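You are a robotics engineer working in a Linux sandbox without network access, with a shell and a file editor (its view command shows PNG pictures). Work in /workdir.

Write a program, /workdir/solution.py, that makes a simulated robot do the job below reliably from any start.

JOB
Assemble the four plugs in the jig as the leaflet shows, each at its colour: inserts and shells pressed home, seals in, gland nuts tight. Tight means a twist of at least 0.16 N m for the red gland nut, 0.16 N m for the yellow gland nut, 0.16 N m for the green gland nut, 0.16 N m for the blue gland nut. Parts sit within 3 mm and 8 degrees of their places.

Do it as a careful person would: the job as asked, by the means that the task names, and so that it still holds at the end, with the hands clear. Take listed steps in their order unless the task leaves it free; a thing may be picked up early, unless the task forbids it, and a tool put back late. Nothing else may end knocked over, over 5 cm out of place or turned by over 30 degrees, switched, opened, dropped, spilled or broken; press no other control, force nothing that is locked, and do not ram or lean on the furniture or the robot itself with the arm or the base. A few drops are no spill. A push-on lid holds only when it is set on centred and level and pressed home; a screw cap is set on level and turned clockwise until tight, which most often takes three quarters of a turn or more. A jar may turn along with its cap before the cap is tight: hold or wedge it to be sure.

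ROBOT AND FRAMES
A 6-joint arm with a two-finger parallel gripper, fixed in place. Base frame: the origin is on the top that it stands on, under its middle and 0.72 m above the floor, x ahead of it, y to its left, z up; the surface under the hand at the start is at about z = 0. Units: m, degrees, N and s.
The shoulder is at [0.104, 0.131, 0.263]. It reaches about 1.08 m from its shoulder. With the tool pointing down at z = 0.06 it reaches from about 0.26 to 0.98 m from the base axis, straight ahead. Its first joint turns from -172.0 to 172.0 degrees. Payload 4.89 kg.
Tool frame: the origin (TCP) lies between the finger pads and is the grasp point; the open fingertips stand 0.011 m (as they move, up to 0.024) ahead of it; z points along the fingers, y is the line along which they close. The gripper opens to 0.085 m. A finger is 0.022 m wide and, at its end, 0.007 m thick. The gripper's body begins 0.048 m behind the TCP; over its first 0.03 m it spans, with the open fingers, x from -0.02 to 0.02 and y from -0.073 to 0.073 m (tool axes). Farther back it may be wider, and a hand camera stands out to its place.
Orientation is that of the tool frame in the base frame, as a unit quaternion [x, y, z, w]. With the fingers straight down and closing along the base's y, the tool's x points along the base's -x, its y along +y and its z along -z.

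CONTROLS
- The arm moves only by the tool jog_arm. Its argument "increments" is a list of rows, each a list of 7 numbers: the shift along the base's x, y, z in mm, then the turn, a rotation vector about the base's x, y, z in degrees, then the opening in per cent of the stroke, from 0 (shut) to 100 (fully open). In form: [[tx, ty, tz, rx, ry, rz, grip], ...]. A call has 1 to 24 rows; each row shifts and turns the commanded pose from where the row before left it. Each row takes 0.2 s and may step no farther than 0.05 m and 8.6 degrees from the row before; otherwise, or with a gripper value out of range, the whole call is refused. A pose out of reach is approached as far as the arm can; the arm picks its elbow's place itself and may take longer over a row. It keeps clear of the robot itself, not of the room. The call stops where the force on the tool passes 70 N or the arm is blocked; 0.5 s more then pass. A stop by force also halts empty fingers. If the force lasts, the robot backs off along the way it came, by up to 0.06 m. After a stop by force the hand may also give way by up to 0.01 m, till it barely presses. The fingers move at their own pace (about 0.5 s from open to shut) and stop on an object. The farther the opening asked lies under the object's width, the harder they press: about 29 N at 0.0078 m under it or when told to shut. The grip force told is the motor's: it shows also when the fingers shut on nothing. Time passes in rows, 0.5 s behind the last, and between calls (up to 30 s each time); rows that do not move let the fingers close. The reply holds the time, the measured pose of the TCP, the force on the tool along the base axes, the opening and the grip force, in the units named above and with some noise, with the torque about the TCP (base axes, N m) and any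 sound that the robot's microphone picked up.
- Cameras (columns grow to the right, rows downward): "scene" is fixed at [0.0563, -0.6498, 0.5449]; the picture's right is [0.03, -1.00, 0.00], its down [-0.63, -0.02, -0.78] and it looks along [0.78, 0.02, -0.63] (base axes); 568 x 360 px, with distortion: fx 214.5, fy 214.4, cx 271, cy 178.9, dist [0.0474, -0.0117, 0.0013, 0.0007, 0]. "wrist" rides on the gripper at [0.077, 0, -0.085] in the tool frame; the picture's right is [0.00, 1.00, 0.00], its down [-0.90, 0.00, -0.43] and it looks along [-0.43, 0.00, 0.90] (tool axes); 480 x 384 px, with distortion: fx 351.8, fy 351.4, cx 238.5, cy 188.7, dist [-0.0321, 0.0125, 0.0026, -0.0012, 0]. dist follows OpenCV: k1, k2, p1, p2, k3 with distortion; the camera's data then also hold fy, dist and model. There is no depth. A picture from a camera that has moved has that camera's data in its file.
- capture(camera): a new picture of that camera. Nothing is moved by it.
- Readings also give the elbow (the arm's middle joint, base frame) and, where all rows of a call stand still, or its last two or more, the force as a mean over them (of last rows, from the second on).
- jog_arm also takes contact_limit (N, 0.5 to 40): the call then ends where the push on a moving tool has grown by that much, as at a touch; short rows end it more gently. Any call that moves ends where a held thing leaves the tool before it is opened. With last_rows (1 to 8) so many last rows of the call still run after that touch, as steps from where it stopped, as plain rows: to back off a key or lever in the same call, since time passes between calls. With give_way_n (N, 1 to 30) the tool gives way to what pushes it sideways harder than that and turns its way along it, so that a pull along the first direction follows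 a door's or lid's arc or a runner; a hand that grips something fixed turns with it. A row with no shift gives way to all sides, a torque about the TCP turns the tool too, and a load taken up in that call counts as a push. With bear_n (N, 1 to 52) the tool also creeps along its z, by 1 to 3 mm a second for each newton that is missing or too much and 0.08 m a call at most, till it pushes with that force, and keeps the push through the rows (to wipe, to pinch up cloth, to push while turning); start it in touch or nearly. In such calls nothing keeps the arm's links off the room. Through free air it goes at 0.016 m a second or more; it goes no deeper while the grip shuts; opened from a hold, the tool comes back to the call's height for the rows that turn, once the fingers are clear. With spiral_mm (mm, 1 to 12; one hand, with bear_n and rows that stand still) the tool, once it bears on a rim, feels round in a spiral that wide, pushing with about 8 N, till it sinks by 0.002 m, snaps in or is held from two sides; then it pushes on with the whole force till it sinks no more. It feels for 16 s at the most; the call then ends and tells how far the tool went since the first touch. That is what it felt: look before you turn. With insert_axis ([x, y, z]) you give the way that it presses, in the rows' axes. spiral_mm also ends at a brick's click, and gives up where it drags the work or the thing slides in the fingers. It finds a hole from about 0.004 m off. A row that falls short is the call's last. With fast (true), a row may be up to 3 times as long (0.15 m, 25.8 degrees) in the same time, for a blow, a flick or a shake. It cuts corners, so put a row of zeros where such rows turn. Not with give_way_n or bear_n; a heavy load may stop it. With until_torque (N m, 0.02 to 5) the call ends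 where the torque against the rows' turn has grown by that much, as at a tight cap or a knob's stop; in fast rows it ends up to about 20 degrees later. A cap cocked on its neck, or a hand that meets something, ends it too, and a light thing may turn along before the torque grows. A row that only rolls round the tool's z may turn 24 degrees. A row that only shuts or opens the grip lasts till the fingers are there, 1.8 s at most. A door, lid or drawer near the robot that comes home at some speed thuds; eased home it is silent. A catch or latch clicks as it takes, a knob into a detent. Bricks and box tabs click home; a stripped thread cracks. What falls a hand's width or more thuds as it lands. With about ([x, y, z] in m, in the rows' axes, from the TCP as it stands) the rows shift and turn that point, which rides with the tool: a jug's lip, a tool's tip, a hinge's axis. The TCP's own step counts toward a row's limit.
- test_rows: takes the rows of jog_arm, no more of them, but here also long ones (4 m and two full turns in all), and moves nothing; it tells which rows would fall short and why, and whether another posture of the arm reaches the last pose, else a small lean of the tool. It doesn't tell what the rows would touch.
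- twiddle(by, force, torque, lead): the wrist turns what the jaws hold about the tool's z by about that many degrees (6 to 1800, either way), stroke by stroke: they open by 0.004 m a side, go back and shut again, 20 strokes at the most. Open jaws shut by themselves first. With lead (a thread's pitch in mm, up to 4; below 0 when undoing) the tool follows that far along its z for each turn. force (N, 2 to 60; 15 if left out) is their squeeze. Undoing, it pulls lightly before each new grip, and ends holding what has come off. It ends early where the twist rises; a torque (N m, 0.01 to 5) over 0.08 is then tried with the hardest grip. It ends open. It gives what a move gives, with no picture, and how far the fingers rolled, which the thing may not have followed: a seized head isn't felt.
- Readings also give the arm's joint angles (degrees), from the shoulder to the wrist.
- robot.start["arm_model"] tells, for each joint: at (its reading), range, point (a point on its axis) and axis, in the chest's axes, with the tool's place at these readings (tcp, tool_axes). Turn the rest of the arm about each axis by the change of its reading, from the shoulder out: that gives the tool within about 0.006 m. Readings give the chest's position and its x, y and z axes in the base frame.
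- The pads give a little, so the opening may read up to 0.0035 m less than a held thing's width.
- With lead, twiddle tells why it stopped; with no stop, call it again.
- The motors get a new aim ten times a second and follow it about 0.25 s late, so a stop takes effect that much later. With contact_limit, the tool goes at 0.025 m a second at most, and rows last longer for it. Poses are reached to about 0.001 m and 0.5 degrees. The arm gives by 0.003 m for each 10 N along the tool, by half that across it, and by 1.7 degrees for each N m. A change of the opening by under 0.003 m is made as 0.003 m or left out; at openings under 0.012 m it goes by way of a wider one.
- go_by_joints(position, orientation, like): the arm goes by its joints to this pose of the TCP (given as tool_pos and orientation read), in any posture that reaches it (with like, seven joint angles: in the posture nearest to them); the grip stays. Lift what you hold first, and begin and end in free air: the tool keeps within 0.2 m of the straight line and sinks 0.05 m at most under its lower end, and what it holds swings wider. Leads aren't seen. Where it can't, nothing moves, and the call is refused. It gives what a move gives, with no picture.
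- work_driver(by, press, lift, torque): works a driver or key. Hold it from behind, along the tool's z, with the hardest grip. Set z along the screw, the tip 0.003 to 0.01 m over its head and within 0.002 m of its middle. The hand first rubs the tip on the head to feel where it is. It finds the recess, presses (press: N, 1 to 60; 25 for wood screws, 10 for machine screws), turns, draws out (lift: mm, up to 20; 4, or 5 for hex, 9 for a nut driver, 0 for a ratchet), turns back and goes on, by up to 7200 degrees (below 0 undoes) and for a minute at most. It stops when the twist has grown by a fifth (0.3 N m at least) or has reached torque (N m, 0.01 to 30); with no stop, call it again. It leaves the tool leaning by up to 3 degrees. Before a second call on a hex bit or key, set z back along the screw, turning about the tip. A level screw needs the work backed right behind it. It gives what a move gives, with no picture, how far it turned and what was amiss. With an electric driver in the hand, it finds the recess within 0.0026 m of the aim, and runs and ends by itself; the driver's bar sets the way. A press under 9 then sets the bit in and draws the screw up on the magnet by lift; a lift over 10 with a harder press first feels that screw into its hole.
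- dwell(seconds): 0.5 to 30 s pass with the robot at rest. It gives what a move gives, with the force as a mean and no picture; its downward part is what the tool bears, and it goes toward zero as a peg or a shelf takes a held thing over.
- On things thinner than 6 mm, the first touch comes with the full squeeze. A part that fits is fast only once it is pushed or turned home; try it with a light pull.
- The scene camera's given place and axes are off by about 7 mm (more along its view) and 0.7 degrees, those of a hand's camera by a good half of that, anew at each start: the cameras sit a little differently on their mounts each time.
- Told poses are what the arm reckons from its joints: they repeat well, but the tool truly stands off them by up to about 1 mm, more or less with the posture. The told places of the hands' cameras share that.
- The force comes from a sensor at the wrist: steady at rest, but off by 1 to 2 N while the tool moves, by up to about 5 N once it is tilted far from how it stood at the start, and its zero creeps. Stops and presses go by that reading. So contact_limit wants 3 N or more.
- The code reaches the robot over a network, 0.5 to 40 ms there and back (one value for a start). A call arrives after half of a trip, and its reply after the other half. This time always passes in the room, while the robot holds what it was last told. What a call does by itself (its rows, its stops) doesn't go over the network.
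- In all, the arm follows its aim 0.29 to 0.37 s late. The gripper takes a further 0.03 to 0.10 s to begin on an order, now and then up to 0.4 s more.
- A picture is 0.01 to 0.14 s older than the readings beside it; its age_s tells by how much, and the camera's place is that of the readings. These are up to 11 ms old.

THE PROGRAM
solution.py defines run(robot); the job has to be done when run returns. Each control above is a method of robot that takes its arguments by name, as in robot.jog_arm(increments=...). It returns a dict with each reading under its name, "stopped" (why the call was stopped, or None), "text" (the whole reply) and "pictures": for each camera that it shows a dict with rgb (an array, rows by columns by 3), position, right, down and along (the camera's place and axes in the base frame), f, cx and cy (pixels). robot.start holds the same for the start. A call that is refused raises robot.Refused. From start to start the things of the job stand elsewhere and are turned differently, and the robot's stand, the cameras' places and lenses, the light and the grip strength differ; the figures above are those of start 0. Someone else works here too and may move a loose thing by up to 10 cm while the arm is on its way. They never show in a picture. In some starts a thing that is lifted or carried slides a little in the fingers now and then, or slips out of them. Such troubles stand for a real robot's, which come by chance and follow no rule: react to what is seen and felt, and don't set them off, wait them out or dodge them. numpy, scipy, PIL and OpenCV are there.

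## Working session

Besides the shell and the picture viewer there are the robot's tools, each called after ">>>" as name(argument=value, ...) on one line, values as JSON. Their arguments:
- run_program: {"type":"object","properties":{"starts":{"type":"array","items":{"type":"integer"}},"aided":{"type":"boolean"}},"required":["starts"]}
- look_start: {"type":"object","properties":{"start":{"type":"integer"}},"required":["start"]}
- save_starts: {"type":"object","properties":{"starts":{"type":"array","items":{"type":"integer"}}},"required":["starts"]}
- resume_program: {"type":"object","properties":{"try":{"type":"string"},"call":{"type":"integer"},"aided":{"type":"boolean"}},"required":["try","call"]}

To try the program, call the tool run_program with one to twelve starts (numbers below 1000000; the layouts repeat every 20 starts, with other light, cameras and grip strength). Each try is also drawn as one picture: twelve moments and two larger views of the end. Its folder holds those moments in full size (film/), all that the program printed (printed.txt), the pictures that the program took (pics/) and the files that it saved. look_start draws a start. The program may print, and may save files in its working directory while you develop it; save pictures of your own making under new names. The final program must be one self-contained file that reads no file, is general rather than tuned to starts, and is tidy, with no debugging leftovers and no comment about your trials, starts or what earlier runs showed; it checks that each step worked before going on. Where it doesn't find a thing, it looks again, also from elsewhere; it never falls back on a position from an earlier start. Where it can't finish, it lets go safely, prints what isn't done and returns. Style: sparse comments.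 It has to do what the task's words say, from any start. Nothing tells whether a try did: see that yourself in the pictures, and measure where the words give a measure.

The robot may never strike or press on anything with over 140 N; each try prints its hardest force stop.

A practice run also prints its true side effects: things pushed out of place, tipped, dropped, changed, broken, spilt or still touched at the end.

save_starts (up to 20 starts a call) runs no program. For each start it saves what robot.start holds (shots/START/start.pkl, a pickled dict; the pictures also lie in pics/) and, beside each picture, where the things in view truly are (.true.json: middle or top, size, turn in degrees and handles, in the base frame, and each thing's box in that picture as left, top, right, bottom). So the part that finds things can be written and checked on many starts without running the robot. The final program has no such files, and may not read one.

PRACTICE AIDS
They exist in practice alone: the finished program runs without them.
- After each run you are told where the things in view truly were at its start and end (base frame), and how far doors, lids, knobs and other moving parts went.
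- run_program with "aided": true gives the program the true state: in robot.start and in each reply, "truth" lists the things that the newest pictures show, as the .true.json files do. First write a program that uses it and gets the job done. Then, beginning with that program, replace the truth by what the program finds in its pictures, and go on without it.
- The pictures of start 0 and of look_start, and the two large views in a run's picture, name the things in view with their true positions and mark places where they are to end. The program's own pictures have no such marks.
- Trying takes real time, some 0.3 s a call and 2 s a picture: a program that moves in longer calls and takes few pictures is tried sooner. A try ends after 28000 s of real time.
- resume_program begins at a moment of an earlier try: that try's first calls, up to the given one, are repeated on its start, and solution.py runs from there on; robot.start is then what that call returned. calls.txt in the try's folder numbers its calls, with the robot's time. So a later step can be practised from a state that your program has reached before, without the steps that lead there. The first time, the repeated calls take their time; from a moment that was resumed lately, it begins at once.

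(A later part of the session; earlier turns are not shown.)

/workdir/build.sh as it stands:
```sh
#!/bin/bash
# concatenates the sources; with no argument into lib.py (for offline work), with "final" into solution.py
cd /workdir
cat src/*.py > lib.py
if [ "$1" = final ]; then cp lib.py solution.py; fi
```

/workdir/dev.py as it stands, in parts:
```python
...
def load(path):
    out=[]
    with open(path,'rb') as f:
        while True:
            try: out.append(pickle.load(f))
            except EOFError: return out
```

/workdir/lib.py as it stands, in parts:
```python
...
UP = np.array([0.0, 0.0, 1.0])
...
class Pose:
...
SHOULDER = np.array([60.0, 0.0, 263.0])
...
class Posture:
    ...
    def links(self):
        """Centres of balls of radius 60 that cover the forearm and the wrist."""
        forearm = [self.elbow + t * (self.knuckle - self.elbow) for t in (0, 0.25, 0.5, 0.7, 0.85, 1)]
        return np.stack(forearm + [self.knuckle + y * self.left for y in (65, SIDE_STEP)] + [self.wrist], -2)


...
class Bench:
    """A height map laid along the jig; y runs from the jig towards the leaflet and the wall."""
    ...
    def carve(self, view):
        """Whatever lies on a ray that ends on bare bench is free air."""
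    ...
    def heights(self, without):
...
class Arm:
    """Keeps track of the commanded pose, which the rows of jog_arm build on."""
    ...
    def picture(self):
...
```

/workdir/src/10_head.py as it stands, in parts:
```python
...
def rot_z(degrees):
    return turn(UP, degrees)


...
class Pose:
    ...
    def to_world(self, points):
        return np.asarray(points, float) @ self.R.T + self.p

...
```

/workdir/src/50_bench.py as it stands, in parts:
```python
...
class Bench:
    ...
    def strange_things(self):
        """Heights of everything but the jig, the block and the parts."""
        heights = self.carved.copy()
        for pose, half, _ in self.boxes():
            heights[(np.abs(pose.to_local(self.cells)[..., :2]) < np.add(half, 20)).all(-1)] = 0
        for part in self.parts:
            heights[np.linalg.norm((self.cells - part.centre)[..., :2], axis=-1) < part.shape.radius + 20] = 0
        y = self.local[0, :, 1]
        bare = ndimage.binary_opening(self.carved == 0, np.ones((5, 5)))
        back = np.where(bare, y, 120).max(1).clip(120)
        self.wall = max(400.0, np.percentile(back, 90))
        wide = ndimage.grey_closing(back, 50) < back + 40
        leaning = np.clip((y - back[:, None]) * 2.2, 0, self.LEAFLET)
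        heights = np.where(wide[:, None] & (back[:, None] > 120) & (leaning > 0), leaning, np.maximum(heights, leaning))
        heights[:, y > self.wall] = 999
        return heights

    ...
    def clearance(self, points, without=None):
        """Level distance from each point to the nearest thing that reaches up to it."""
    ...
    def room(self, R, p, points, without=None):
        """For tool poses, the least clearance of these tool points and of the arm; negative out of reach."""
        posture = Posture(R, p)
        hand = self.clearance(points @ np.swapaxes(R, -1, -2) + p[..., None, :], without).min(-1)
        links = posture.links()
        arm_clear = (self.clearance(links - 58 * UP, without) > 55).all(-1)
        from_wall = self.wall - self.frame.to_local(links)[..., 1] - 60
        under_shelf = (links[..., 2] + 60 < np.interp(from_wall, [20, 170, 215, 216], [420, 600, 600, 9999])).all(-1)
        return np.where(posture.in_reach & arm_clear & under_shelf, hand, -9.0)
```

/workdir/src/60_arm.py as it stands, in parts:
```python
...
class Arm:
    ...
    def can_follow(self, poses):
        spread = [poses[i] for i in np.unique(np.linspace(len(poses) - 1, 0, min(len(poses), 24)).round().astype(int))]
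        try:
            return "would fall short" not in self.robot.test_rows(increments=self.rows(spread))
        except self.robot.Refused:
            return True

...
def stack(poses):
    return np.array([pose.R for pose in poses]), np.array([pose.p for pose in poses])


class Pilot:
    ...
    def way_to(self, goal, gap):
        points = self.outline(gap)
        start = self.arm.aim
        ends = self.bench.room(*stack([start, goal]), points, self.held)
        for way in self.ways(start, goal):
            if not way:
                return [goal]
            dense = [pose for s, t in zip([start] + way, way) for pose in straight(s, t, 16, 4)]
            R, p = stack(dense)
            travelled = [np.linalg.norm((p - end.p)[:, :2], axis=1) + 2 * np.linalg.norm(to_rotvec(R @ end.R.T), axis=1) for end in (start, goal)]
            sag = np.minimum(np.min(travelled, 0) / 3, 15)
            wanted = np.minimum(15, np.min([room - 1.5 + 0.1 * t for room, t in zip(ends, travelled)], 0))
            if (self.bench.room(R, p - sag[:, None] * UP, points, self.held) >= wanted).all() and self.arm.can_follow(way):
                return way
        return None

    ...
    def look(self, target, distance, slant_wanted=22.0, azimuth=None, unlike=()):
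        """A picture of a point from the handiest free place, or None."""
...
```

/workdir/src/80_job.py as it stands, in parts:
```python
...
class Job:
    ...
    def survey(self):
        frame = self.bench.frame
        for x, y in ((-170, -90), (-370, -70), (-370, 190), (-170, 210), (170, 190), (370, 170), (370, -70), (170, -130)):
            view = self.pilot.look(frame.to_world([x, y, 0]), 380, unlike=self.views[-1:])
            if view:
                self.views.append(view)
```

View /workdir/tmp/a.png

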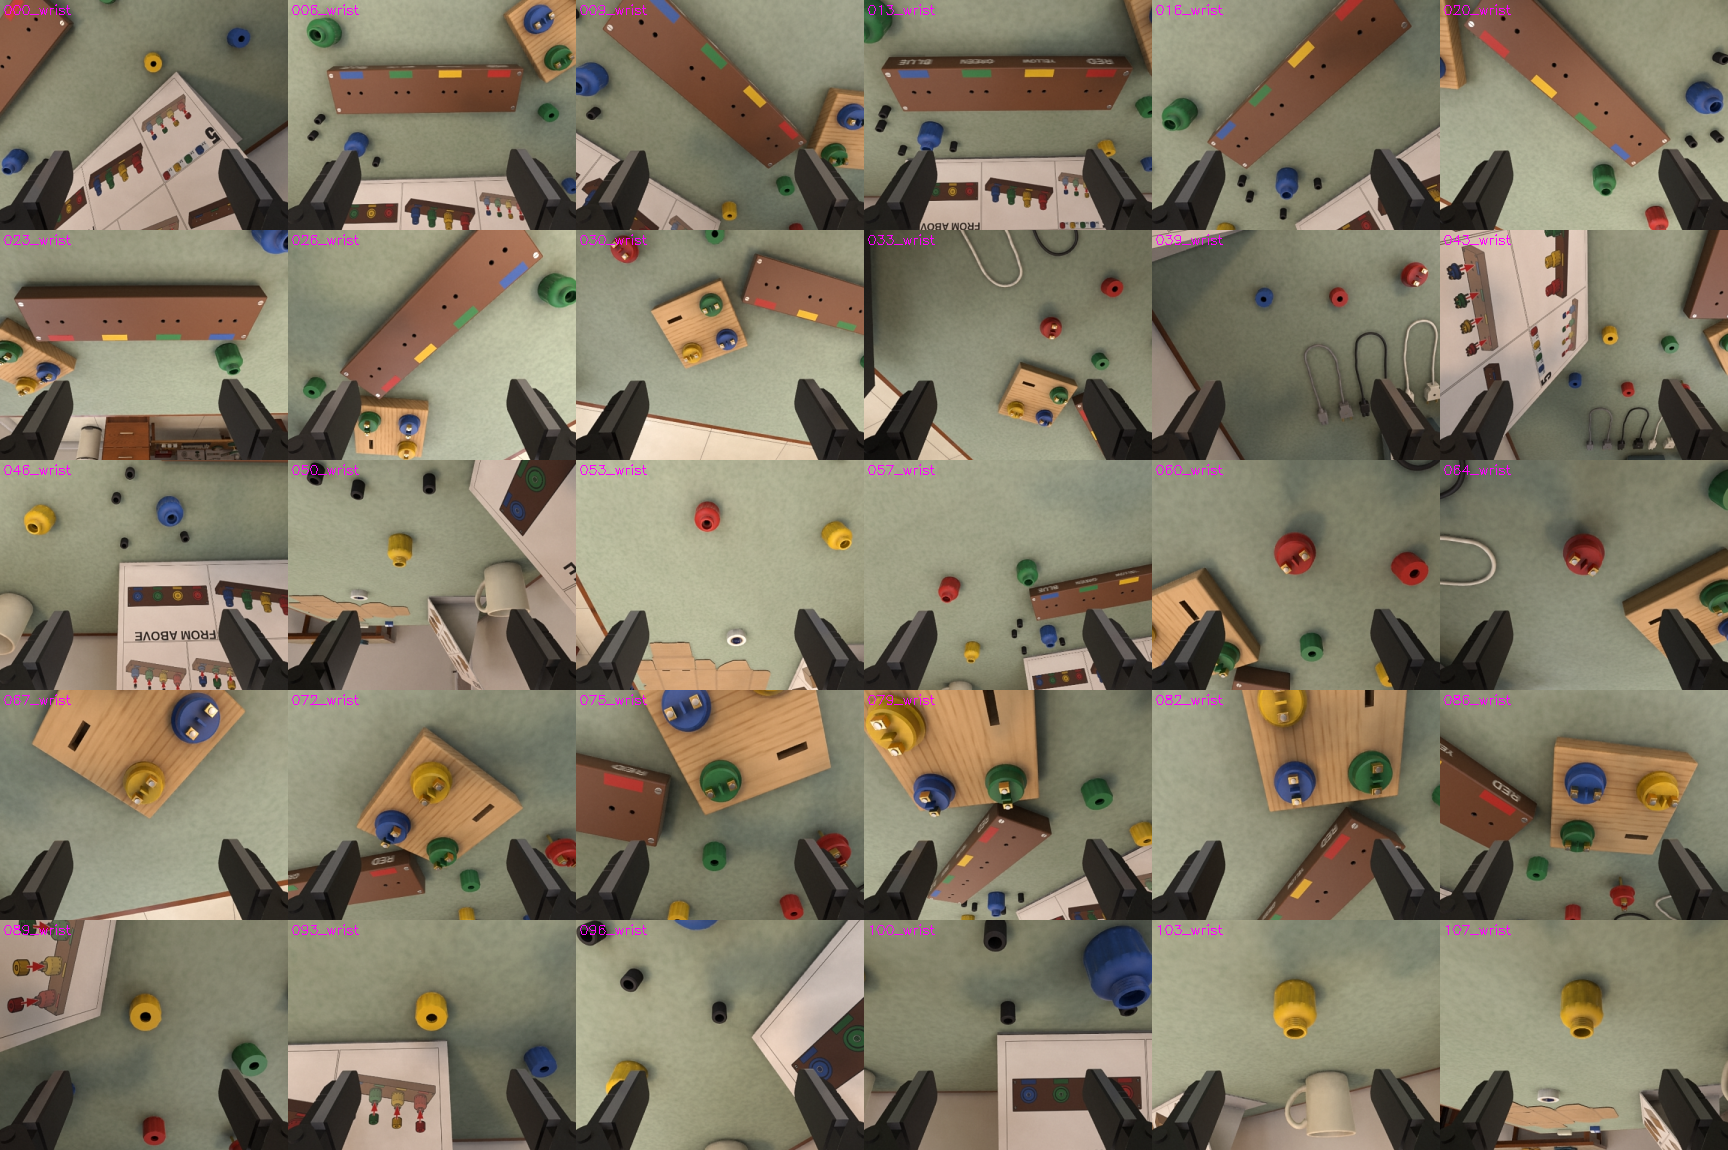

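```bash
cd /workdir && python - <<'EOF'
s=open('src/60_arm.py').read()
s=s.replace('''        ends = self.bench.room(*stack([start, goal]), points, self.held)
''','''        ends = self.bench.room(*stack([start, goal]), points, self.held)
        refusals = 0
''')
s=s.replace('''            if (self.bench.room(R, p - sag[:, None] * UP, points, self.held) >= wanted).all() and self.arm.can_follow(way):
                return way
''','''            if (self.bench.room(R, p - sag[:, None] * UP, points, self.held) >= wanted).all():
                if self.arm.can_follow(way):
                    return way
                refusals += 1
                if refusals == 3:
                    break
''')
open('src/60_arm.py','w').write(s)
s=open('src/50_bench.py').read()
s=s.replace('''        for part in self.parts:
            if part is not without:''','''        patches.append((SHOULDER + 135 * rot_z(np.arange(0, 360, 20))[:, :, 0], 999))
        for part in self.parts:
            if part is not without:''')
s=s.replace("arm_clear = (self.clearance(links - 58 * UP, without) > 55).all(-1)","arm_clear = (self.clearance(links[..., 3:, :] - 58 * UP, without) > 55).all(-1)")
open('src/50_bench.py','w').write(s)
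s=open('src/80_job.py').read()
s=s.replace('''            view = self.pilot.look(frame.to_world([x, y, 0]), 380, unlike=self.views[-1:])
''','''            target = frame.to_world([x, y, 0]) - SHOULDER * [1, 1, 0]
            target = target * max(1, 300 / np.linalg.norm(target)) + SHOULDER * [1, 1, 0]
            view = self.pilot.look(target, 380, unlike=self.views[-1:])
''')
open('src/80_job.py','w').write(s)
EOF
./build.sh
```

```text
(no output)
```

>>> run_program(starts=[2,4,5,8,9,11,12,13,14,15,18,19], aided=true)

```text
start 2: the program ran to its end; ended at 3 s after 1 calls; force stops 0; side effects: none; picture: runs/014_start2/film.png
truly, at the start (base frame, m): cord seal middle [0.372, -0.556, 0.009], turned 122.0 degrees; cord seal middle [0.457, -0.844, 0.009], turned -110.0 degrees; red pin insert middle [0.281, -0.192, 0.027], turned -94.0 degrees; red plug shell middle [0.1, -0.726, 0.022], turned 53.0 degrees; red gland nut middle [0.383, -0.236, 0.011], turned -99.0 degrees; yellow pin insert middle [0.215, -0.187, 0.027], turned -94.0 degrees; yellow plug shell middle [0.281, -0.895, 0.022], turned -96.0 degrees; yellow gland nut middle [0.348, -0.352, 0.011], turned 37.0 degrees; green pin insert middle [0.276, -0.258, 0.027], turned -94.0 degrees; green plug shell middle [0.106, -0.653, 0.022], turned 88.0 degrees; green gland nut middle [0.46, -0.296, 0.011], turned -179.0 degrees; blue pin insert middle [0.243, -0.334, 0.018], turned 175.0 degrees; blue plug shell middle [0.273, -0.718, 0.022], turned -50.0 degrees; blue gland nut middle [0.435, -0.208, 0.011], turned -174.0 degrees; slotted block middle [0.246, -0.222, 0.012], turned -94.0 degrees; black lead middle [0.279, -0.024, 0.003]
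truly, at the end (base frame, m): cord seal middle [0.372, -0.556, 0.009], turned 122.0 degrees; cord seal middle [0.324, -0.6, 0.009], turned 11.0 degrees; cord seal middle [0.457, -0.844, 0.009], turned -110.0 degrees; red pin insert middle [0.281, -0.192, 0.027], turned -94.0 degrees; red plug shell middle [0.1, -0.726, 0.022], turned 53.0 degrees; red gland nut middle [0.383, -0.236, 0.011], turned -99.0 degrees; yellow pin insert middle [0.215, -0.187, 0.027], turned -94.0 degrees; yellow plug shell middle [0.281, -0.895, 0.022], turned -96.0 degrees; yellow gland nut middle [0.348, -0.352, 0.011], turned 37.0 degrees; green pin insert middle [0.276, -0.258, 0.027], turned -94.0 degrees; green plug shell middle [0.106, -0.653, 0.022], turned 88.0 degrees; green gland nut middle [0.46, -0.296, 0.011], turned -179.0 degrees; blue pin insert middle [0.243, -0.334, 0.018], turned 175.0 degrees; blue plug shell middle [0.273, -0.718, 0.022], turned -50.0 degrees; blue gland nut middle [0.435, -0.208, 0.011], turned -174.0 degrees; slotted block middle [0.246, -0.222, 0.012], turned -94.0 degrees

start 4: the program ran to its end; ended at 3 s after 1 calls; force stops 0; side effects: none; picture: runs/014_start4/film.png
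truly, at the start (base frame, m): cord seal middle [0.41, -0.36, 0.009], turned -46.0 degrees; cord seal middle [0.153, -0.275, 0.009], turned 39.0 degrees; cord seal middle [0.28, -0.351, 0.009], turned -109.0 degrees; cord seal middle [0.177, -0.402, 0.009], turned -94.0 degrees; red pin insert middle [0.694, -0.296, 0.027], turned 160.0 degrees; red plug shell middle [0.222, -0.063, 0.022], turned -178.0 degrees; red gland nut middle [0.639, -0.395, 0.011], turned 170.0 degrees; yellow pin insert middle [0.787, -0.301, 0.022], turned -85.0 degrees; yellow plug shell middle [0.101, -0.292, 0.022], turned 170.0 degrees; yellow gland nut middle [0.585, -0.372, 0.011], turned -65.0 degrees; green pin insert middle [0.632, -0.273, 0.027], turned 160.0 degrees; green plug shell middle [0.339, -0.186, 0.022], turned 117.0 degrees; green gland nut middle [0.735, -0.425, 0.011], turned -53.0 degrees; blue pin insert middle [0.655, -0.211, 0.027], turned 160.0 degrees; blue plug shell middle [0.227, -0.343, 0.022], turned 16.0 degrees; blue gland nut middle [0.803, -0.41, 0.011], turned -55.0 degrees
truly, at the end (base frame, m): cord seal middle [0.41, -0.36, 0.009], turned -46.0 degrees; cord seal middle [0.28, -0.351, 0.009], turned -109.0 degrees; cord seal middle [0.177, -0.402, 0.009], turned -94.0 degrees; red pin insert middle [0.694, -0.296, 0.027], turned 160.0 degrees; red plug shell middle [0.222, -0.063, 0.022], turned -178.0 degrees; red gland nut middle [0.639, -0.395, 0.011], turned 170.0 degrees; yellow pin insert middle [0.787, -0.301, 0.022], turned -85.0 degrees; yellow gland nut middle [0.585, -0.372, 0.011], turned -65.0 degrees; green pin insert middle [0.632, -0.273, 0.027], turned 160.0 degrees; green plug shell middle [0.339, -0.186, 0.022], turned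 117.0 degrees; green gland nut middle [0.735, -0.425, 0.011], turned -53.0 degrees; blue pin insert middle [0.655, -0.211, 0.027], turned 160.0 degrees; blue plug shell middle [0.227, -0.343, 0.022], turned 16.0 degrees; blue gland nut middle [0.803, -0.41, 0.011], turned -55.0 degrees; plug leaflet middle [0.389, -0.56, 0.133], turned -176.0 degrees

start 5: the program ran to its end; ended at 95 s after 90 calls; force stops 0; side effects: none; picture: runs/014_start5/film.png
truly, at the start (base frame, m): cord seal middle [0.849, -0.36, 0.009], turned 6.0 degrees; cord seal middle [0.835, -0.294, 0.009], turned 147.0 degrees; cord seal middle [0.943, -0.376, 0.009], turned 177.0 degrees; cord seal middle [1.047, -0.331, 0.009], turned 118.0 degrees; red pin insert middle [0.42, 0.019, 0.022], turned 74.0 degrees; red plug shell middle [0.766, -0.576, 0.022], turned 38.0 degrees; red gland nut middle [0.538, -0.009, 0.011], turned -52.0 degrees; yellow pin insert middle [0.286, -0.116, 0.022], turned 140.0 degrees; yellow plug shell middle [0.829, -0.52, 0.022], turned 133.0 degrees; yellow gland nut middle [0.583, -0.113, 0.011], turned -20.0 degrees; green pin insert middle [0.498, -0.153, 0.027], turned -24.0 degrees; green plug shell middle [0.774, -0.451, 0.022], turned -46.0 degrees; green gland nut middle [0.533, -0.088, 0.011], turned -35.0 degrees; blue pin insert middle [0.487, -0.25, 0.027], turned -125.0 degrees; blue plug shell middle [0.884, -0.421, 0.022], turned 165.0 degrees; blue gland nut middle [0.532, 0.081, 0.011], turned 116.0 degrees
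truly, at the end (base frame, m): cord seal middle [0.849, -0.36, 0.009], turned 6.0 degrees; cord seal middle [0.835, -0.294, 0.009], turned 147.0 degrees; cord seal middle [0.943, -0.376, 0.009], turned 177.0 degrees; red pin insert middle [0.42, 0.019, 0.022], turned 74.0 degrees; red plug shell middle [0.766, -0.576, 0.022], turned 38.0 degrees; red gland nut middle [0.538, -0.009, 0.011], turned -52.0 degrees; yellow pin insert middle [0.286, -0.116, 0.022], turned 140.0 degrees; yellow plug shell middle [0.829, -0.52, 0.022], turned 133.0 degrees; yellow gland nut middle [0.583, -0.113, 0.011], turned -20.0 degrees; green pin insert middle [0.498, -0.153, 0.027], turned -24.0 degrees; green plug shell middle [0.774, -0.451, 0.022], turned -46.0 degrees; green gland nut middle [0.533, -0.088, 0.011], turned -35.0 degrees; blue pin insert middle [0.487, -0.25, 0.027], turned -125.0 degrees; blue plug shell middle [0.884, -0.421, 0.022], turned 165.0 degrees; blue gland nut middle [0.532, 0.081, 0.011], turned 116.0 degrees; plug leaflet middle [0.832, -0.08, 0.133], turned -45.0 degrees

start 8: the program ran to its end; ended at 94 s after 95 calls; force stops 0; side effects: none; picture: runs/014_start8/film.png
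truly, at the start (base frame, m): cord seal middle [0.416, -0.618, 0.009], turned 123.0 degrees; cord seal middle [0.332, -0.773, 0.009], turned -38.0 degrees; cord seal middle [0.485, -0.828, 0.009], turned -137.0 degrees; cord seal middle [0.48, -0.886, 0.009], turned -145.0 degrees; red pin insert middle [0.141, -0.248, 0.019], turned 41.0 degrees; red plug shell middle [0.103, -0.712, 0.022], turned -140.0 degrees; red gland nut middle [0.441, -0.274, 0.011], turned -86.0 degrees; yellow pin insert middle [0.133, -0.353, 0.027], turned -59.0 degrees; yellow plug shell middle [0.322, -0.845, 0.022], turned -95.0 degrees; yellow gland nut middle [0.411, -0.401, 0.011], turned -82.0 degrees; green pin insert middle [0.343, -0.381, 0.022], turned 36.0 degrees; green plug shell middle [0.227, -0.8, 0.022], turned -28.0 degrees; green gland nut middle [0.407, -0.339, 0.011], turned -110.0 degrees; blue pin insert middle [0.167, -0.41, 0.027], turned -59.0 degrees; blue plug shell middle [0.378, -0.684, 0.022], turned -11.0 degrees; blue gland nut middle [0.447, -0.178, 0.011], turned 154.0 degrees
truly, at the end (base frame, m): cord seal middle [0.332, -0.773, 0.009], turned -38.0 degrees; red pin insert middle [0.141, -0.248, 0.019], turned 41.0 degrees; red plug shell middle [0.103, -0.712, 0.022], turned -140.0 degrees; yellow pin insert middle [0.133, -0.353, 0.027], turned -59.0 degrees; yellow plug shell middle [0.322, -0.845, 0.022], turned -95.0 degrees; green pin insert middle [0.343, -0.381, 0.022], turned 36.0 degrees; green plug shell middle [0.227, -0.8, 0.022], turned -28.0 degrees; blue pin insert middle [0.167, -0.41, 0.027], turned -59.0 degrees; blue plug shell middle [0.378, -0.684, 0.022], turned -11.0 degrees; mug middle [0.57, -1.03, 0.048], turned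 -130.0 degrees; plug leaflet middle [0.559, -0.562, 0.133], turned -90.0 degrees; white tape middle [0.23, -1.18, 0.009], turned 130.0 degrees

start 9: the program ran to its end; ended at 102 s after 91 calls; force stops 0; side effects: none; picture: runs/014_start9/film.png
truly, at the start (base frame, m): red pin insert middle [0.256, -0.254, 0.027], turned -82.0 degrees; red plug shell middle [0.154, -0.899, 0.022], turned -63.0 degrees; red gland nut middle [0.368, -0.237, 0.011], turned -4.0 degrees; yellow pin insert middle [0.191, -0.263, 0.027], turned -82.0 degrees; yellow plug shell middle [0.256, -0.772, 0.022], turned -122.0 degrees; yellow gland nut middle [0.327, -0.411, 0.011], turned -79.0 degrees; green pin insert middle [0.354, -0.31, 0.019], turned -37.0 degrees; green plug shell middle [0.289, -0.879, 0.022], turned 105.0 degrees; green gland nut middle [0.356, -0.348, 0.011], turned -99.0 degrees; blue pin insert middle [0.249, -0.4, 0.019], turned 171.0 degrees; blue plug shell middle [0.351, -0.779, 0.022], turned 131.0 degrees; blue gland nut middle [0.429, -0.234, 0.011], turned -9.0 degrees; grey lead middle [0.425, -0.074, 0.003]; black lead middle [0.329, -0.074, 0.003]; grey lead connector middle [0.451, 0.033, 0.007], turned 0.0 degrees; grey lead plug middle [0.399, 0.035, 0.008], turned 0.0 degrees
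truly, at the end (base frame, m): red plug shell middle [0.154, -0.899, 0.022], turned -63.0 degrees; red gland nut middle [0.368, -0.237, 0.011], turned -4.0 degrees; yellow plug shell middle [0.256, -0.772, 0.022], turned -122.0 degrees; green pin insert middle [0.354, -0.31, 0.019], turned -37.0 degrees; green plug shell middle [0.289, -0.879, 0.022], turned 105.0 degrees; green gland nut middle [0.356, -0.348, 0.011], turned -99.0 degrees; blue gland nut middle [0.429, -0.234, 0.011], turned -9.0 degrees; white tape middle [0.23, -1.18, 0.009], turned 130.0 degrees; plug leaflet middle [0.539, -0.55, 0.133], turned -91.0 degrees; brown mailer left inner wall middle [0.06, -1.241, 0.002], turned to 0.0 degrees (shut 90.0, open 0.0)
truly, parts that move: brown mailer left inner wall turns from 90 (shut) to 0 (open) degrees: 0 at the start, 0 to 0 on the way, 0 at the end

start 11: the program ran to its end; ended at 116 s after 99 calls; force stops 0; side effects: none; picture: runs/014_start11/film.png
truly, at the start (base frame, m): cord seal middle [0.423, -0.305, 0.009], turned 7.0 degrees; cord seal middle [0.206, -0.379, 0.009], turned -86.0 degrees; red pin insert middle [0.785, -0.311, 0.018], turned -172.0 degrees; red plug shell middle [0.162, -0.146, 0.022], turned -84.0 degrees; red gland nut middle [0.841, -0.42, 0.011], turned -33.0 degrees; yellow pin insert middle [0.88, -0.143, 0.022], turned -101.0 degrees; yellow plug shell middle [0.166, -0.281, 0.022], turned -82.0 degrees; yellow gland nut middle [0.719, -0.292, 0.011], turned -146.0 degrees; green pin insert middle [0.626, -0.297, 0.022], turned -152.0 degrees; green plug shell middle [0.368, -0.11, 0.022], turned -48.0 degrees; green gland nut middle [0.677, -0.352, 0.011], turned 97.0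 degrees; blue pin insert middle [0.678, -0.136, 0.027], turned -170.0 degrees; blue plug shell middle [0.274, -0.23, 0.022], turned -89.0 degrees; blue gland nut middle [0.868, -0.288, 0.011], turned -60.0 degrees; plug leaflet middle [0.481, -0.515, 0.133], turned 175.0 degrees; slotted block middle [0.717, -0.162, 0.012], turned -170.0 degrees
truly, at the end (base frame, m): cord seal middle [0.423, -0.305, 0.009], turned 7.0 degrees; cord seal middle [0.206, -0.379, 0.009], turned -86.0 degrees; red pin insert middle [0.785, -0.311, 0.018], turned -172.0 degrees; red plug shell middle [0.162, -0.146, 0.022], turned -84.0 degrees; red gland nut middle [0.841, -0.42, 0.011], turned -33.0 degrees; yellow pin insert middle [0.88, -0.143, 0.022], turned -101.0 degrees; yellow plug shell middle [0.166, -0.281, 0.022], turned -82.0 degrees; yellow gland nut middle [0.719, -0.292, 0.011], turned -146.0 degrees; green pin insert middle [0.626, -0.297, 0.022], turned -152.0 degrees; green plug shell middle [0.368, -0.11, 0.022], turned -48.0 degrees; green gland nut middle [0.677, -0.352, 0.011], turned 97.0 degrees; blue pin insert middle [0.678, -0.136, 0.027], turned -170.0 degrees; blue plug shell middle [0.274, -0.23, 0.022], turned -89.0 degrees; blue gland nut middle [0.868, -0.288, 0.011], turned -60.0 degrees; slotted block middle [0.717, -0.162, 0.012], turned -170.0 degrees; plug leaflet middle [0.481, -0.515, 0.133], turned 175.0 degrees

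start 12: the program ran to its end; ended at 96 s after 92 calls; force stops 0; side effects: none; picture: runs/014_start12/film.png
truly, at the start (base frame, m): cord seal middle [0.311, -0.774, 0.009], turned -173.0 degrees; cord seal middle [0.385, -0.721, 0.009], turned -152.0 degrees; cord seal middle [0.422, -0.782, 0.009], turned -56.0 degrees; cord seal middle [0.292, -0.982, 0.009], turned 34.0 degrees; red pin insert middle [0.274, -0.223, 0.027], turned -89.0 degrees; red plug shell middle [0.16, -0.811, 0.022], turned -54.0 degrees; red gland nut middle [0.318, -0.357, 0.011], turned -61.0 degrees; yellow pin insert middle [0.208, -0.202, 0.028], turned 94.0 degrees; yellow plug shell middle [0.254, -0.93, 0.022], turned -116.0 degrees; yellow gland nut middle [0.405, -0.425, 0.011], turned -88.0 degrees; green pin insert middle [0.274, -0.289, 0.027], turned -89.0 degrees; green plug shell middle [0.163, -0.714, 0.022], turned -36.0 degrees; green gland nut middle [0.416, -0.338, 0.011], turned -100.0 degrees; blue pin insert middle [0.229, -0.37, 0.022], turned 47.0 degrees; blue plug shell middle [0.335, -0.825, 0.022], turned -85.0 degrees; blue gland nut middle [0.508, -0.293, 0.011], turned 88.0 degrees
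truly, at the end (base frame, m): cord seal middle [0.422, -0.782, 0.009], turned -56.0 degrees; cord seal middle [0.292, -0.982, 0.009], turned 34.0 degrees; red plug shell middle [0.16, -0.811, 0.022], turned -54.0 degrees; yellow plug shell middle [0.254, -0.93, 0.022], turned -116.0 degrees; white tape middle [0.23, -1.18, 0.009], turned 130.0 degrees; mug middle [0.57, -1.03, 0.048], turned -130.0 degrees; brown mailer left inner wall middle [0.06, -1.241, 0.002], turned to 0.0 degrees (shut 90.0, open 0.0); brown mailer left wall top middle [0.06, -1.275, 0.002], turned to 0.0 degrees (shut 90.0, open 0.0); brown mailer left lid wing middle [0.235, -1.33, 0.002], turned to 0.0 degrees (shut 90.0, open 0.0); brown mailer left back ear middle [0.147, -1.32, 0.002], turned to 0.0 degrees (shut 90.0, open 0.0)
truly, parts that move: brown mailer left inner wall turns from 90 (shut) to 0 (open) degrees: 0 at the start, 0 to 0 on the way, 0 at the end; brown mailer left wall top turns from 90 (shut) to 0 (open) degrees: 0 at the start, 0 to 0 on the way, 0 at the end; brown mailer left lid wing turns from 90 (shut) to 0 (open) degrees: 0 at the start, 0 to 0 on the way, 0 at the end; brown mailer left back ear turns from 90 (shut) to 0 (open) degrees: 0 at the start, 0 to 0 on the way, 0 at the end

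start 13: the program ran to its end; ended at 81 s after 76 calls; force stops 0; side effects: none; picture: runs/014_start13/film.png
truly, at the start (base frame, m): red pin insert middle [0.318, -0.272, 0.027], turned -90.0 degrees; red plug shell middle [0.149, -0.798, 0.022], turned 119.0 degrees; red gland nut middle [0.437, -0.3, 0.011], turned -63.0 degrees; yellow pin insert middle [0.104, -0.342, 0.022], turned -12.0 degrees; yellow plug shell middle [0.263, -0.894, 0.022], turned 85.0 degrees; yellow gland nut middle [0.392, -0.429, 0.011], turned 100.0 degrees; green pin insert middle [0.313, -0.405, 0.018], turned 138.0 degrees; green plug shell middle [0.246, -0.784, 0.022], turned -70.0 degrees; green gland nut middle [0.412, -0.368, 0.011], turned -21.0 degrees; blue pin insert middle [0.252, -0.338, 0.027], turned -90.0 degrees; blue plug shell middle [0.376, -0.774, 0.022], turned -10.0 degrees; blue gland nut middle [0.565, -0.28, 0.011], turned 150.0 degrees; slotted block middle [0.285, -0.305, 0.012], turned -90.0 degrees
truly, at the end (base frame, m): red pin insert middle [0.318, -0.272, 0.027], turned -90.0 degrees; red plug shell middle [0.149, -0.798, 0.022], turned 119.0 degrees; red gland nut middle [0.437, -0.3, 0.011], turned -63.0 degrees; yellow plug shell middle [0.263, -0.894, 0.022], turned 85.0 degrees; yellow gland nut middle [0.392, -0.429, 0.011], turned 100.0 degrees; green pin insert middle [0.313, -0.405, 0.018], turned 138.0 degrees; green plug shell middle [0.246, -0.784, 0.022], turned -70.0 degrees; green gland nut middle [0.412, -0.368, 0.011], turned -21.0 degrees; blue pin insert middle [0.252, -0.338, 0.027], turned -90.0 degrees; blue plug shell middle [0.376, -0.774, 0.022], turned -10.0 degrees; blue gland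 nut middle [0.565, -0.28, 0.011], turned 150.0 degrees; grey lead middle [0.425, -0.074, 0.003]; slotted block middle [0.285, -0.305, 0.012], turned -90.0 degrees; plug leaflet middle [0.568, -0.581, 0.133], turned -90.0 degrees; black lead middle [0.329, -0.074, 0.003]; grey lead plug middle [0.399, 0.035, 0.008], turned 0.0 degrees

start 14: the program ran to its end; ended at 95 s after 89 calls; force stops 0; side effects: none; picture: runs/014_start14/film.png
truly, at the start (base frame, m): cord seal middle [0.341, -0.712, 0.009], turned -125.0 degrees; cord seal middle [0.423, -0.739, 0.009], turned -5.0 degrees; cord seal middle [0.497, -0.849, 0.009], turned 120.0 degrees; cord seal middle [0.438, -0.922, 0.009], turned 26.0 degrees; red pin insert middle [0.336, -0.277, 0.022], turned 117.0 degrees; red plug shell middle [0.267, -0.963, 0.022], turned -20.0 degrees; red gland nut middle [0.422, -0.27, 0.011], turned 162.0 degrees; yellow pin insert middle [0.188, -0.284, 0.027], turned -95.0 degrees; yellow plug shell middle [0.431, -0.833, 0.022], turned 94.0 degrees; yellow gland nut middle [0.36, -0.42, 0.011], turned -42.0 degrees; green pin insert middle [0.248, -0.356, 0.027], turned -95.0 degrees; green plug shell middle [0.15, -0.697, 0.022], turned -97.0 degrees; green gland nut middle [0.418, -0.411, 0.011], turned -4.0 degrees; blue pin insert middle [0.182, -0.35, 0.027], turned -95.0 degrees; blue plug shell middle [0.225, -0.815, 0.022], turned -64.0 degrees; blue gland nut middle [0.457, -0.217, 0.011], turned -79.0 degrees
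truly, at the end (base frame, m): cord seal middle [0.341, -0.712, 0.009], turned -125.0 degrees; cord seal middle [0.423, -0.739, 0.009], turned -5.0 degrees; cord seal middle [0.497, -0.849, 0.009], turned 120.0 degrees; cord seal middle [0.438, -0.922, 0.009], turned 26.0 degrees; red pin insert middle [0.336, -0.277, 0.022], turned 117.0 degrees; red plug shell middle [0.267, -0.963, 0.022], turned -20.0 degrees; red gland nut middle [0.422, -0.27, 0.011], turned 162.0 degrees; yellow pin insert middle [0.188, -0.284, 0.027], turned -95.0 degrees; yellow plug shell middle [0.431, -0.833, 0.022], turned 94.0 degrees; yellow gland nut middle [0.36, -0.42, 0.011], turned -42.0 degrees; green pin insert middle [0.248, -0.356, 0.027], turned -95.0 degrees; green plug shell middle [0.15, -0.697, 0.022], turned -97.0 degrees; green gland nut middle [0.418, -0.411, 0.011], turned -4.0 degrees; blue pin insert middle [0.182, -0.35, 0.027], turned -95.0 degrees; blue plug shell middle [0.225, -0.815, 0.022], turned -64.0 degrees; blue gland nut middle [0.457, -0.217, 0.011], turned -79.0 degrees

start 15: the program ran to its end; ended at 107 s after 92 calls; force stops 0; side effects: none; picture: runs/014_start15/film.png
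truly, at the start (base frame, m): cord seal middle [0.8, -0.259, 0.009], turned 69.0 degrees; cord seal middle [0.849, -0.462, 0.009], turned -179.0 degrees; cord seal middle [0.916, -0.508, 0.009], turned -174.0 degrees; cord seal middle [1.008, -0.424, 0.009], turned -172.0 degrees; red pin insert middle [0.515, 0.028, 0.022], turned 25.0 degrees; red plug shell middle [0.896, -0.581, 0.022], turned 79.0 degrees; red gland nut middle [0.578, 0.003, 0.011], turned -171.0 degrees; yellow pin insert middle [0.341, -0.184, 0.027], turned -101.0 degrees; yellow plug shell middle [0.79, -0.519, 0.022], turned -66.0 degrees; yellow gland nut middle [0.573, -0.112, 0.011], turned -18.0 degrees; green pin insert middle [0.456, -0.127, 0.027], turned -14.0 degrees; green plug shell middle [0.589, -0.454, 0.022], turned -137.0 degrees; green gland nut middle [0.719, -0.02, 0.011], turned 109.0 degrees; blue pin insert middle [0.502, -0.227, 0.019], turned -27.0 degrees; blue plug shell middle [0.826, -0.416, 0.022], turned -121.0 degrees; blue gland nut middle [0.498, -0.048, 0.011], turned 74.0 degrees
truly, at the end (base frame, m): cord seal middle [0.8, -0.259, 0.009], turned 69.0 degrees; cord seal middle [0.849, -0.462, 0.009], turned -179.0 degrees; cord seal middle [0.916, -0.508, 0.009], turned -174.0 degrees; cord seal middle [1.008, -0.424, 0.009], turned -172.0 degrees; red pin insert middle [0.515, 0.028, 0.022], turned 25.0 degrees; red plug shell middle [0.896, -0.581, 0.022], turned 79.0 degrees; red gland nut middle [0.578, 0.003, 0.011], turned -171.0 degrees; yellow pin insert middle [0.341, -0.184, 0.027], turned -101.0 degrees; yellow plug shell middle [0.79, -0.519, 0.022], turned -66.0 degrees; yellow gland nut middle [0.573, -0.112, 0.011], turned -18.0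 degrees; green pin insert middle [0.456, -0.127, 0.027], turned -14.0 degrees; green plug shell middle [0.589, -0.454, 0.022], turned -137.0 degrees; blue pin insert middle [0.502, -0.227, 0.019], turned -27.0 degrees; blue plug shell middle [0.826, -0.416, 0.022], turned -121.0 degrees; blue gland nut middle [0.498, -0.048, 0.011], turned 74.0 degrees; white tape middle [1.068, -0.742, 0.009], turned 175.0 degrees

start 18: the program ran to its end; ended at 4 s after 1 calls; force stops 0; side effects: none; picture: runs/014_start18/film.png
truly, at the start (base frame, m): cord seal middle [0.352, -0.643, 0.009], turned 98.0 degrees; cord seal middle [0.314, -0.66, 0.009], turned -55.0 degrees; cord seal middle [0.433, -0.773, 0.009], turned 42.0 degrees; cord seal middle [0.334, -0.818, 0.009], turned -143.0 degrees; red pin insert middle [0.309, -0.205, 0.027], turned -104.0 degrees; red plug shell middle [0.264, -0.91, 0.022], turned -103.0 degrees; red gland nut middle [0.5, -0.221, 0.011], turned -162.0 degrees; yellow pin insert middle [0.245, -0.189, 0.027], turned -104.0 degrees; yellow plug shell middle [0.249, -0.773, 0.022], turned -46.0 degrees; yellow gland nut middle [0.416, -0.312, 0.011], turned -90.0 degrees; green pin insert middle [0.293, -0.269, 0.027], turned -104.0 degrees; green plug shell middle [0.198, -0.664, 0.022], turned -59.0 degrees; green gland nut middle [0.414, -0.261, 0.011], turned 43.0 degrees; blue pin insert middle [0.161, -0.331, 0.019], turned 163.0 degrees; blue plug shell middle [0.406, -0.66, 0.022], turned -29.0 degrees; blue gland nut middle [0.402, -0.09, 0.011], turned 174.0 degrees
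truly, at the end (base frame, m): cord seal middle [0.352, -0.643, 0.009], turned 98.0 degrees; cord seal middle [0.314, -0.66, 0.009], turned -55.0 degrees; cord seal middle [0.433, -0.773, 0.009], turned 42.0 degrees; cord seal middle [0.334, -0.818, 0.009], turned -143.0 degrees; red pin insert middle [0.309, -0.205, 0.027], turned -104.0 degrees; red plug shell middle [0.264, -0.91, 0.022], turned -103.0 degrees; red gland nut middle [0.5, -0.221, 0.011], turned -162.0 degrees; yellow pin insert middle [0.245, -0.189, 0.027], turned -104.0 degrees; yellow plug shell middle [0.249, -0.773, 0.022], turned -46.0 degrees; yellow gland nut middle [0.416, -0.312, 0.011], turned -90.0 degrees; green pin insert middle [0.293, -0.269, 0.027], turned -104.0 degrees; green plug shell middle [0.198, -0.664, 0.022], turned -59.0 degrees; green gland nut middle [0.414, -0.261, 0.011], turned 43.0 degrees; blue pin insert middle [0.161, -0.331, 0.019], turned 163.0 degrees; blue plug shell middle [0.406, -0.66, 0.022], turned -29.0 degrees; blue gland nut middle [0.402, -0.09, 0.011], turned 174.0 degrees

start 19: the program ran to its end; ended at 101 s after 90 calls; force stops 0; side effects: none; picture: runs/014_start19/film.png
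truly, at the start (base frame, m): cord seal middle [0.346, -0.68, 0.009], turned 35.0 degrees; cord seal middle [0.403, -0.662, 0.009], turned 40.0 degrees; cord seal middle [0.243, -0.904, 0.009], turned -155.0 degrees; red pin insert middle [0.176, -0.286, 0.022], turned -6.0 degrees; red plug shell middle [0.196, -0.977, 0.022], turned -45.0 degrees; red gland nut middle [0.494, -0.289, 0.011], turned -51.0 degrees; yellow pin insert middle [0.248, -0.264, 0.027], turned -88.0 degrees; yellow plug shell middle [0.387, -0.876, 0.022], turned -91.0 degrees; yellow gland nut middle [0.399, -0.426, 0.011], turned 60.0 degrees; green pin insert middle [0.316, -0.328, 0.027], turned -88.0 degrees; green plug shell middle [0.248, -0.791, 0.022], turned 127.0 degrees; green gland nut middle [0.324, -0.409, 0.011], turned -79.0 degrees; blue pin insert middle [0.249, -0.391, 0.022], turned 120.0 degrees; blue plug shell middle [0.374, -0.802, 0.022], turned -32.0 degrees; blue gland nut middle [0.387, -0.206, 0.011], turned -117.0 degrees; slotted block middle [0.282, -0.296, 0.012], turned -88.0 degrees
truly, at the end (base frame, m): cord seal middle [0.346, -0.68, 0.009], turned 35.0 degrees; cord seal middle [0.403, -0.662, 0.009], turned 40.0 degrees; cord seal middle [0.243, -0.904, 0.009], turned -155.0 degrees; red plug shell middle [0.196, -0.977, 0.022], turned -45.0 degrees; red gland nut middle [0.494, -0.289, 0.011], turned -51.0 degrees; yellow pin insert middle [0.248, -0.264, 0.027], turned -88.0 degrees; yellow plug shell middle [0.387, -0.876, 0.022], turned -91.0 degrees; yellow gland nut middle [0.399, -0.426, 0.011], turned 60.0 degrees; green pin insert middle [0.316, -0.328, 0.027], turned -88.0 degrees; green plug shell middle [0.248, -0.791, 0.022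], turned 127.0 degrees; green gland nut middle [0.324, -0.409, 0.011], turned -79.0 degrees; blue pin insert middle [0.249, -0.391, 0.022], turned 120.0 degrees; blue plug shell middle [0.374, -0.802, 0.022], turned -32.0 degrees; blue gland nut middle [0.387, -0.206, 0.011], turned -117.0 degrees; white tape middle [0.23, -1.18, 0.009], turned 130.0 degrees; brown mailer left inner wall middle [0.06, -1.241, 0.002], turned to 0.0 degrees (shut 90.0, open 0.0)
truly, parts that move: brown mailer left inner wall turns from 90 (shut) to 0 (open) degrees: 0 at the start, 0 to 0 on the way, 0 at the end
```

```bash
cd /workdir
for d in runs/014_start*; do echo $d $(grep -c short $d/log.txt); grep -v -E '^[0-9]+ (t=|capture|test_rows)' $d/log.txt | cut -c1-90 | tail -4; done; cat runs/014_start2/log.txt | head -3
```

```text
runs/014_start11 6
jig [ 479.9 -209.3   26.1] -179.90652715750997 [ 1.9 -0.  -7.2] [-2.8  1.   4.6] {'red': a
real 1798175368.8840795 107.28383803367615
runs/014_start12 3
jig [ 260.4 -570.4   26.4] -90.0111845937063 [-2.5 -0.1  3.9] [-2.2  1.4  1.6] {'red': arr
real 1798175373.2810848 100.80360913276672
runs/014_start13 3
NO VIEW blue gland nut
NO VIEW cord seal
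NO VIEW yellow plug shell
real 1798175354.3735986 96.66353034973145
runs/014_start14 0
jig [ 259.6 -570.1   25.8] -89.94225236977972 [-0.2 -2.4 -4.9] [-2.3  2.8  0.5] {'red': ar
real 1798175368.808505 94.9903929233551
runs/014_start15 0
jig [ 657.6 -290.5   26.3] -45.46755275734723 [2.5 5.3 5.7] [-0.8 -4.7  1.2] {'red': array
real 1798175395.3256865 95.33368444442749
runs/014_start18 0
                   ^^^^^^^
AttributeError: 'NoneType' object has no attribute 'at'

real 1798175371.0010428 4.2850751876831055
runs/014_start19 0
jig [ 259.8 -570.    26.1] -89.80903822042085 [ 0.   1.3 -0.7] [ 2.9 -1.2  1.6] {'red': ar
real 1798175397.5201442 94.82648515701294
runs/014_start2 0
                   ^^^^^^^
AttributeError: 'NoneType' object has no attribute 'at'

real 1798175352.0018065 4.617852687835693
runs/014_start4 0
                   ^^^^^^^
AttributeError: 'NoneType' object has no attribute 'at'

real 1798175399.9620476 7.3426759243011475
runs/014_start5 0
jig [ 657.5 -289.6   26.1] -44.6143490007247 [ 1.  -0.6  2.4] [ 1.5  1.5 -3.4] {'red': arr
real 1798175352.3274179 98.78682684898376
runs/014_start8 6
jig [ 259.6 -569.4   25.9] -89.51491728320096 [-1.5  6.   5.1] [ 0.1  2.3 -3.5] {'red': ar
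real 1798175398.3113008 91.54974937438965
runs/014_start9 0
jig [ 259.9 -569.8   26.3] -89.84457415629194 [ 3.2  1.2 -3.4] [-3.   0.8  1.8] {'red': ar
real 1798175351.9612865 105.20692467689514
1 t=3 jog 3  [ 235.7 -344.9  341.6] F [0.2, 0.4, -0.3] T [-0.06, 0.04, 0.0] gap 85.1 0.1 j6 -83.3 
Traceback (most recent call last):
  File "solution.py", line 7, in run
```

```bash
cd /workdir && sed -i 's/\[:, :, 0\], 999))/[:, :, 0], 270))/' src/50_bench.py && ./build.sh && tail -12 runs/014_start13/log.txt | cut -c1-200; cat > off.py <<'EOF'
"""Offline helpers: rebuild views from a logged try."""
import sys; sys.path.insert(0,'/workdir')
from lib import *
from dev import *
import glob
class Fake:
    def __init__(s,start): s.start=start
    def capture(s,camera): return s.cur
def replay(run,tags=None):
    meta=pickle.load(open(run+'/meta.pkl','rb')); S=load(run+'/shots.pkl')
    f=Fake(S[0]); arm=Arm(f); arm.told_mount=Pose(*meta['told']); arm.mount=Pose(*meta['mount']); V=[]
    for i,r in enumerate(S):
        if i and tags and not tags(r): continue
        f.cur=r; arm.reply=r; v=arm.picture(); v.tag=r['tag']; v.n=r['n']; v.truth=r['truth']; v.gap=arm.gap
        if i==0: arm.bench_tint=v.bench_tint
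        V.append(v)
    return meta,V
DATA=[d for d in sorted(glob.glob('/workdir/runs/01[345]_start*')) if glob.glob(d+'/meta.pkl')]
EOF
cat > tmp/m1.py <<'EOF'
import sys; sys.path.insert(0,'/workdir')
from off import *
ims=[]
for d in [DATA[i] for i in (0,1,2,3,4,5,6,7,9)]:
    meta,V=replay(d); b=Bench(Pose(*meta['jig'])); t=time.time()
    for v in V[:15]: b.carve(v)
    t1=time.time(); h=b.heights(None); b.clearance(np.zeros((1,3))); print(d[-11:],b.wall,round(t1-t,2),round(time.time()-t1,2),np.round(V[0].bench_tint*100))
    im=cv2.applyColorMap((np.sqrt(h.clip(0,300)/300)*255).astype(np.uint8).T[::-1],cv2.COLORMAP_JET)
    im=cv2.resize(im,None,fx=.46,fy=.46,interpolation=cv2.INTER_AREA); cv2.putText(im,d[-7:],(5,15),0,.5,(255,255,255)); ims.append(im)
cv2.imwrite('tmp/a.png',np.vstack([np.hstack(ims[i:i+3]) for i in(0,3,6)]))
EOF
python tmp/m1.py
```

```text
66 t=68 jog 14  [ 319.3 -397.   116. ] F [-0.8, 0.3, -0.2] T [-0.05, -0.12, 0.01] gap 85.2 0.1 j6 51.0 
67 capture green pin insert
69 t=70 jog 3  [ 249.9 -344.6  125. ] F [0.2, 0.0, 0.0] T [0.01, 0.02, 0.0] gap 85.2 0.0 j6 39.8 
70 capture blue pin insert
72 t=74 jog 14  [ 257.6 -344.6  125. ] F [-1.3, -0.4, 0.6] T [0.03, -0.18, -0.06] gap 85.2 0.1 j6 149.8 
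73 capture blue pin insert
75 t=81 jog 24  [ 561.3 -269.8  109.4] F [0.5, 0.4, 0.0] T [-0.04, 0.04, 0.0] gap 85.2 0.1 j6 19.3 
76 capture blue gland nut
NO VIEW blue gland nut
NO VIEW cord seal
NO VIEW yellow plug shell
real 1798175354.3735986 96.66353034973145
/013_start0 420.0 0.5 0.29 [ -2. -19. 486.]
/013_start1 420.0 0.34 0.21 [ -4. -20. 489.]
014_start11 420.0 0.32 0.21 [ -1. -19. 480.]
014_start12 415.0 0.36 0.21 [ -3. -19. 496.]
014_start13 415.0 0.34 0.2 [ -5. -16. 486.]
014_start14 420.0 0.34 0.21 [ -3. -18. 484.]
014_start15 415.0 0.33 0.21 [ -0. -19. 486.]
014_start19 560.0 0.32 0.23 [ -1. -12. 511.]
/014_start8 420.0 0.34 0.22 [ -1. -25. 492.]/workdir/lib.py:459: RuntimeWarning: overflow encountered in multiply
  np.minimum(4 * self.FINE * cv2.distanceTransform((heights <= level).astype(np.uint8), cv2.DIST_L2, 5), 255).astype(np.uint8)
```

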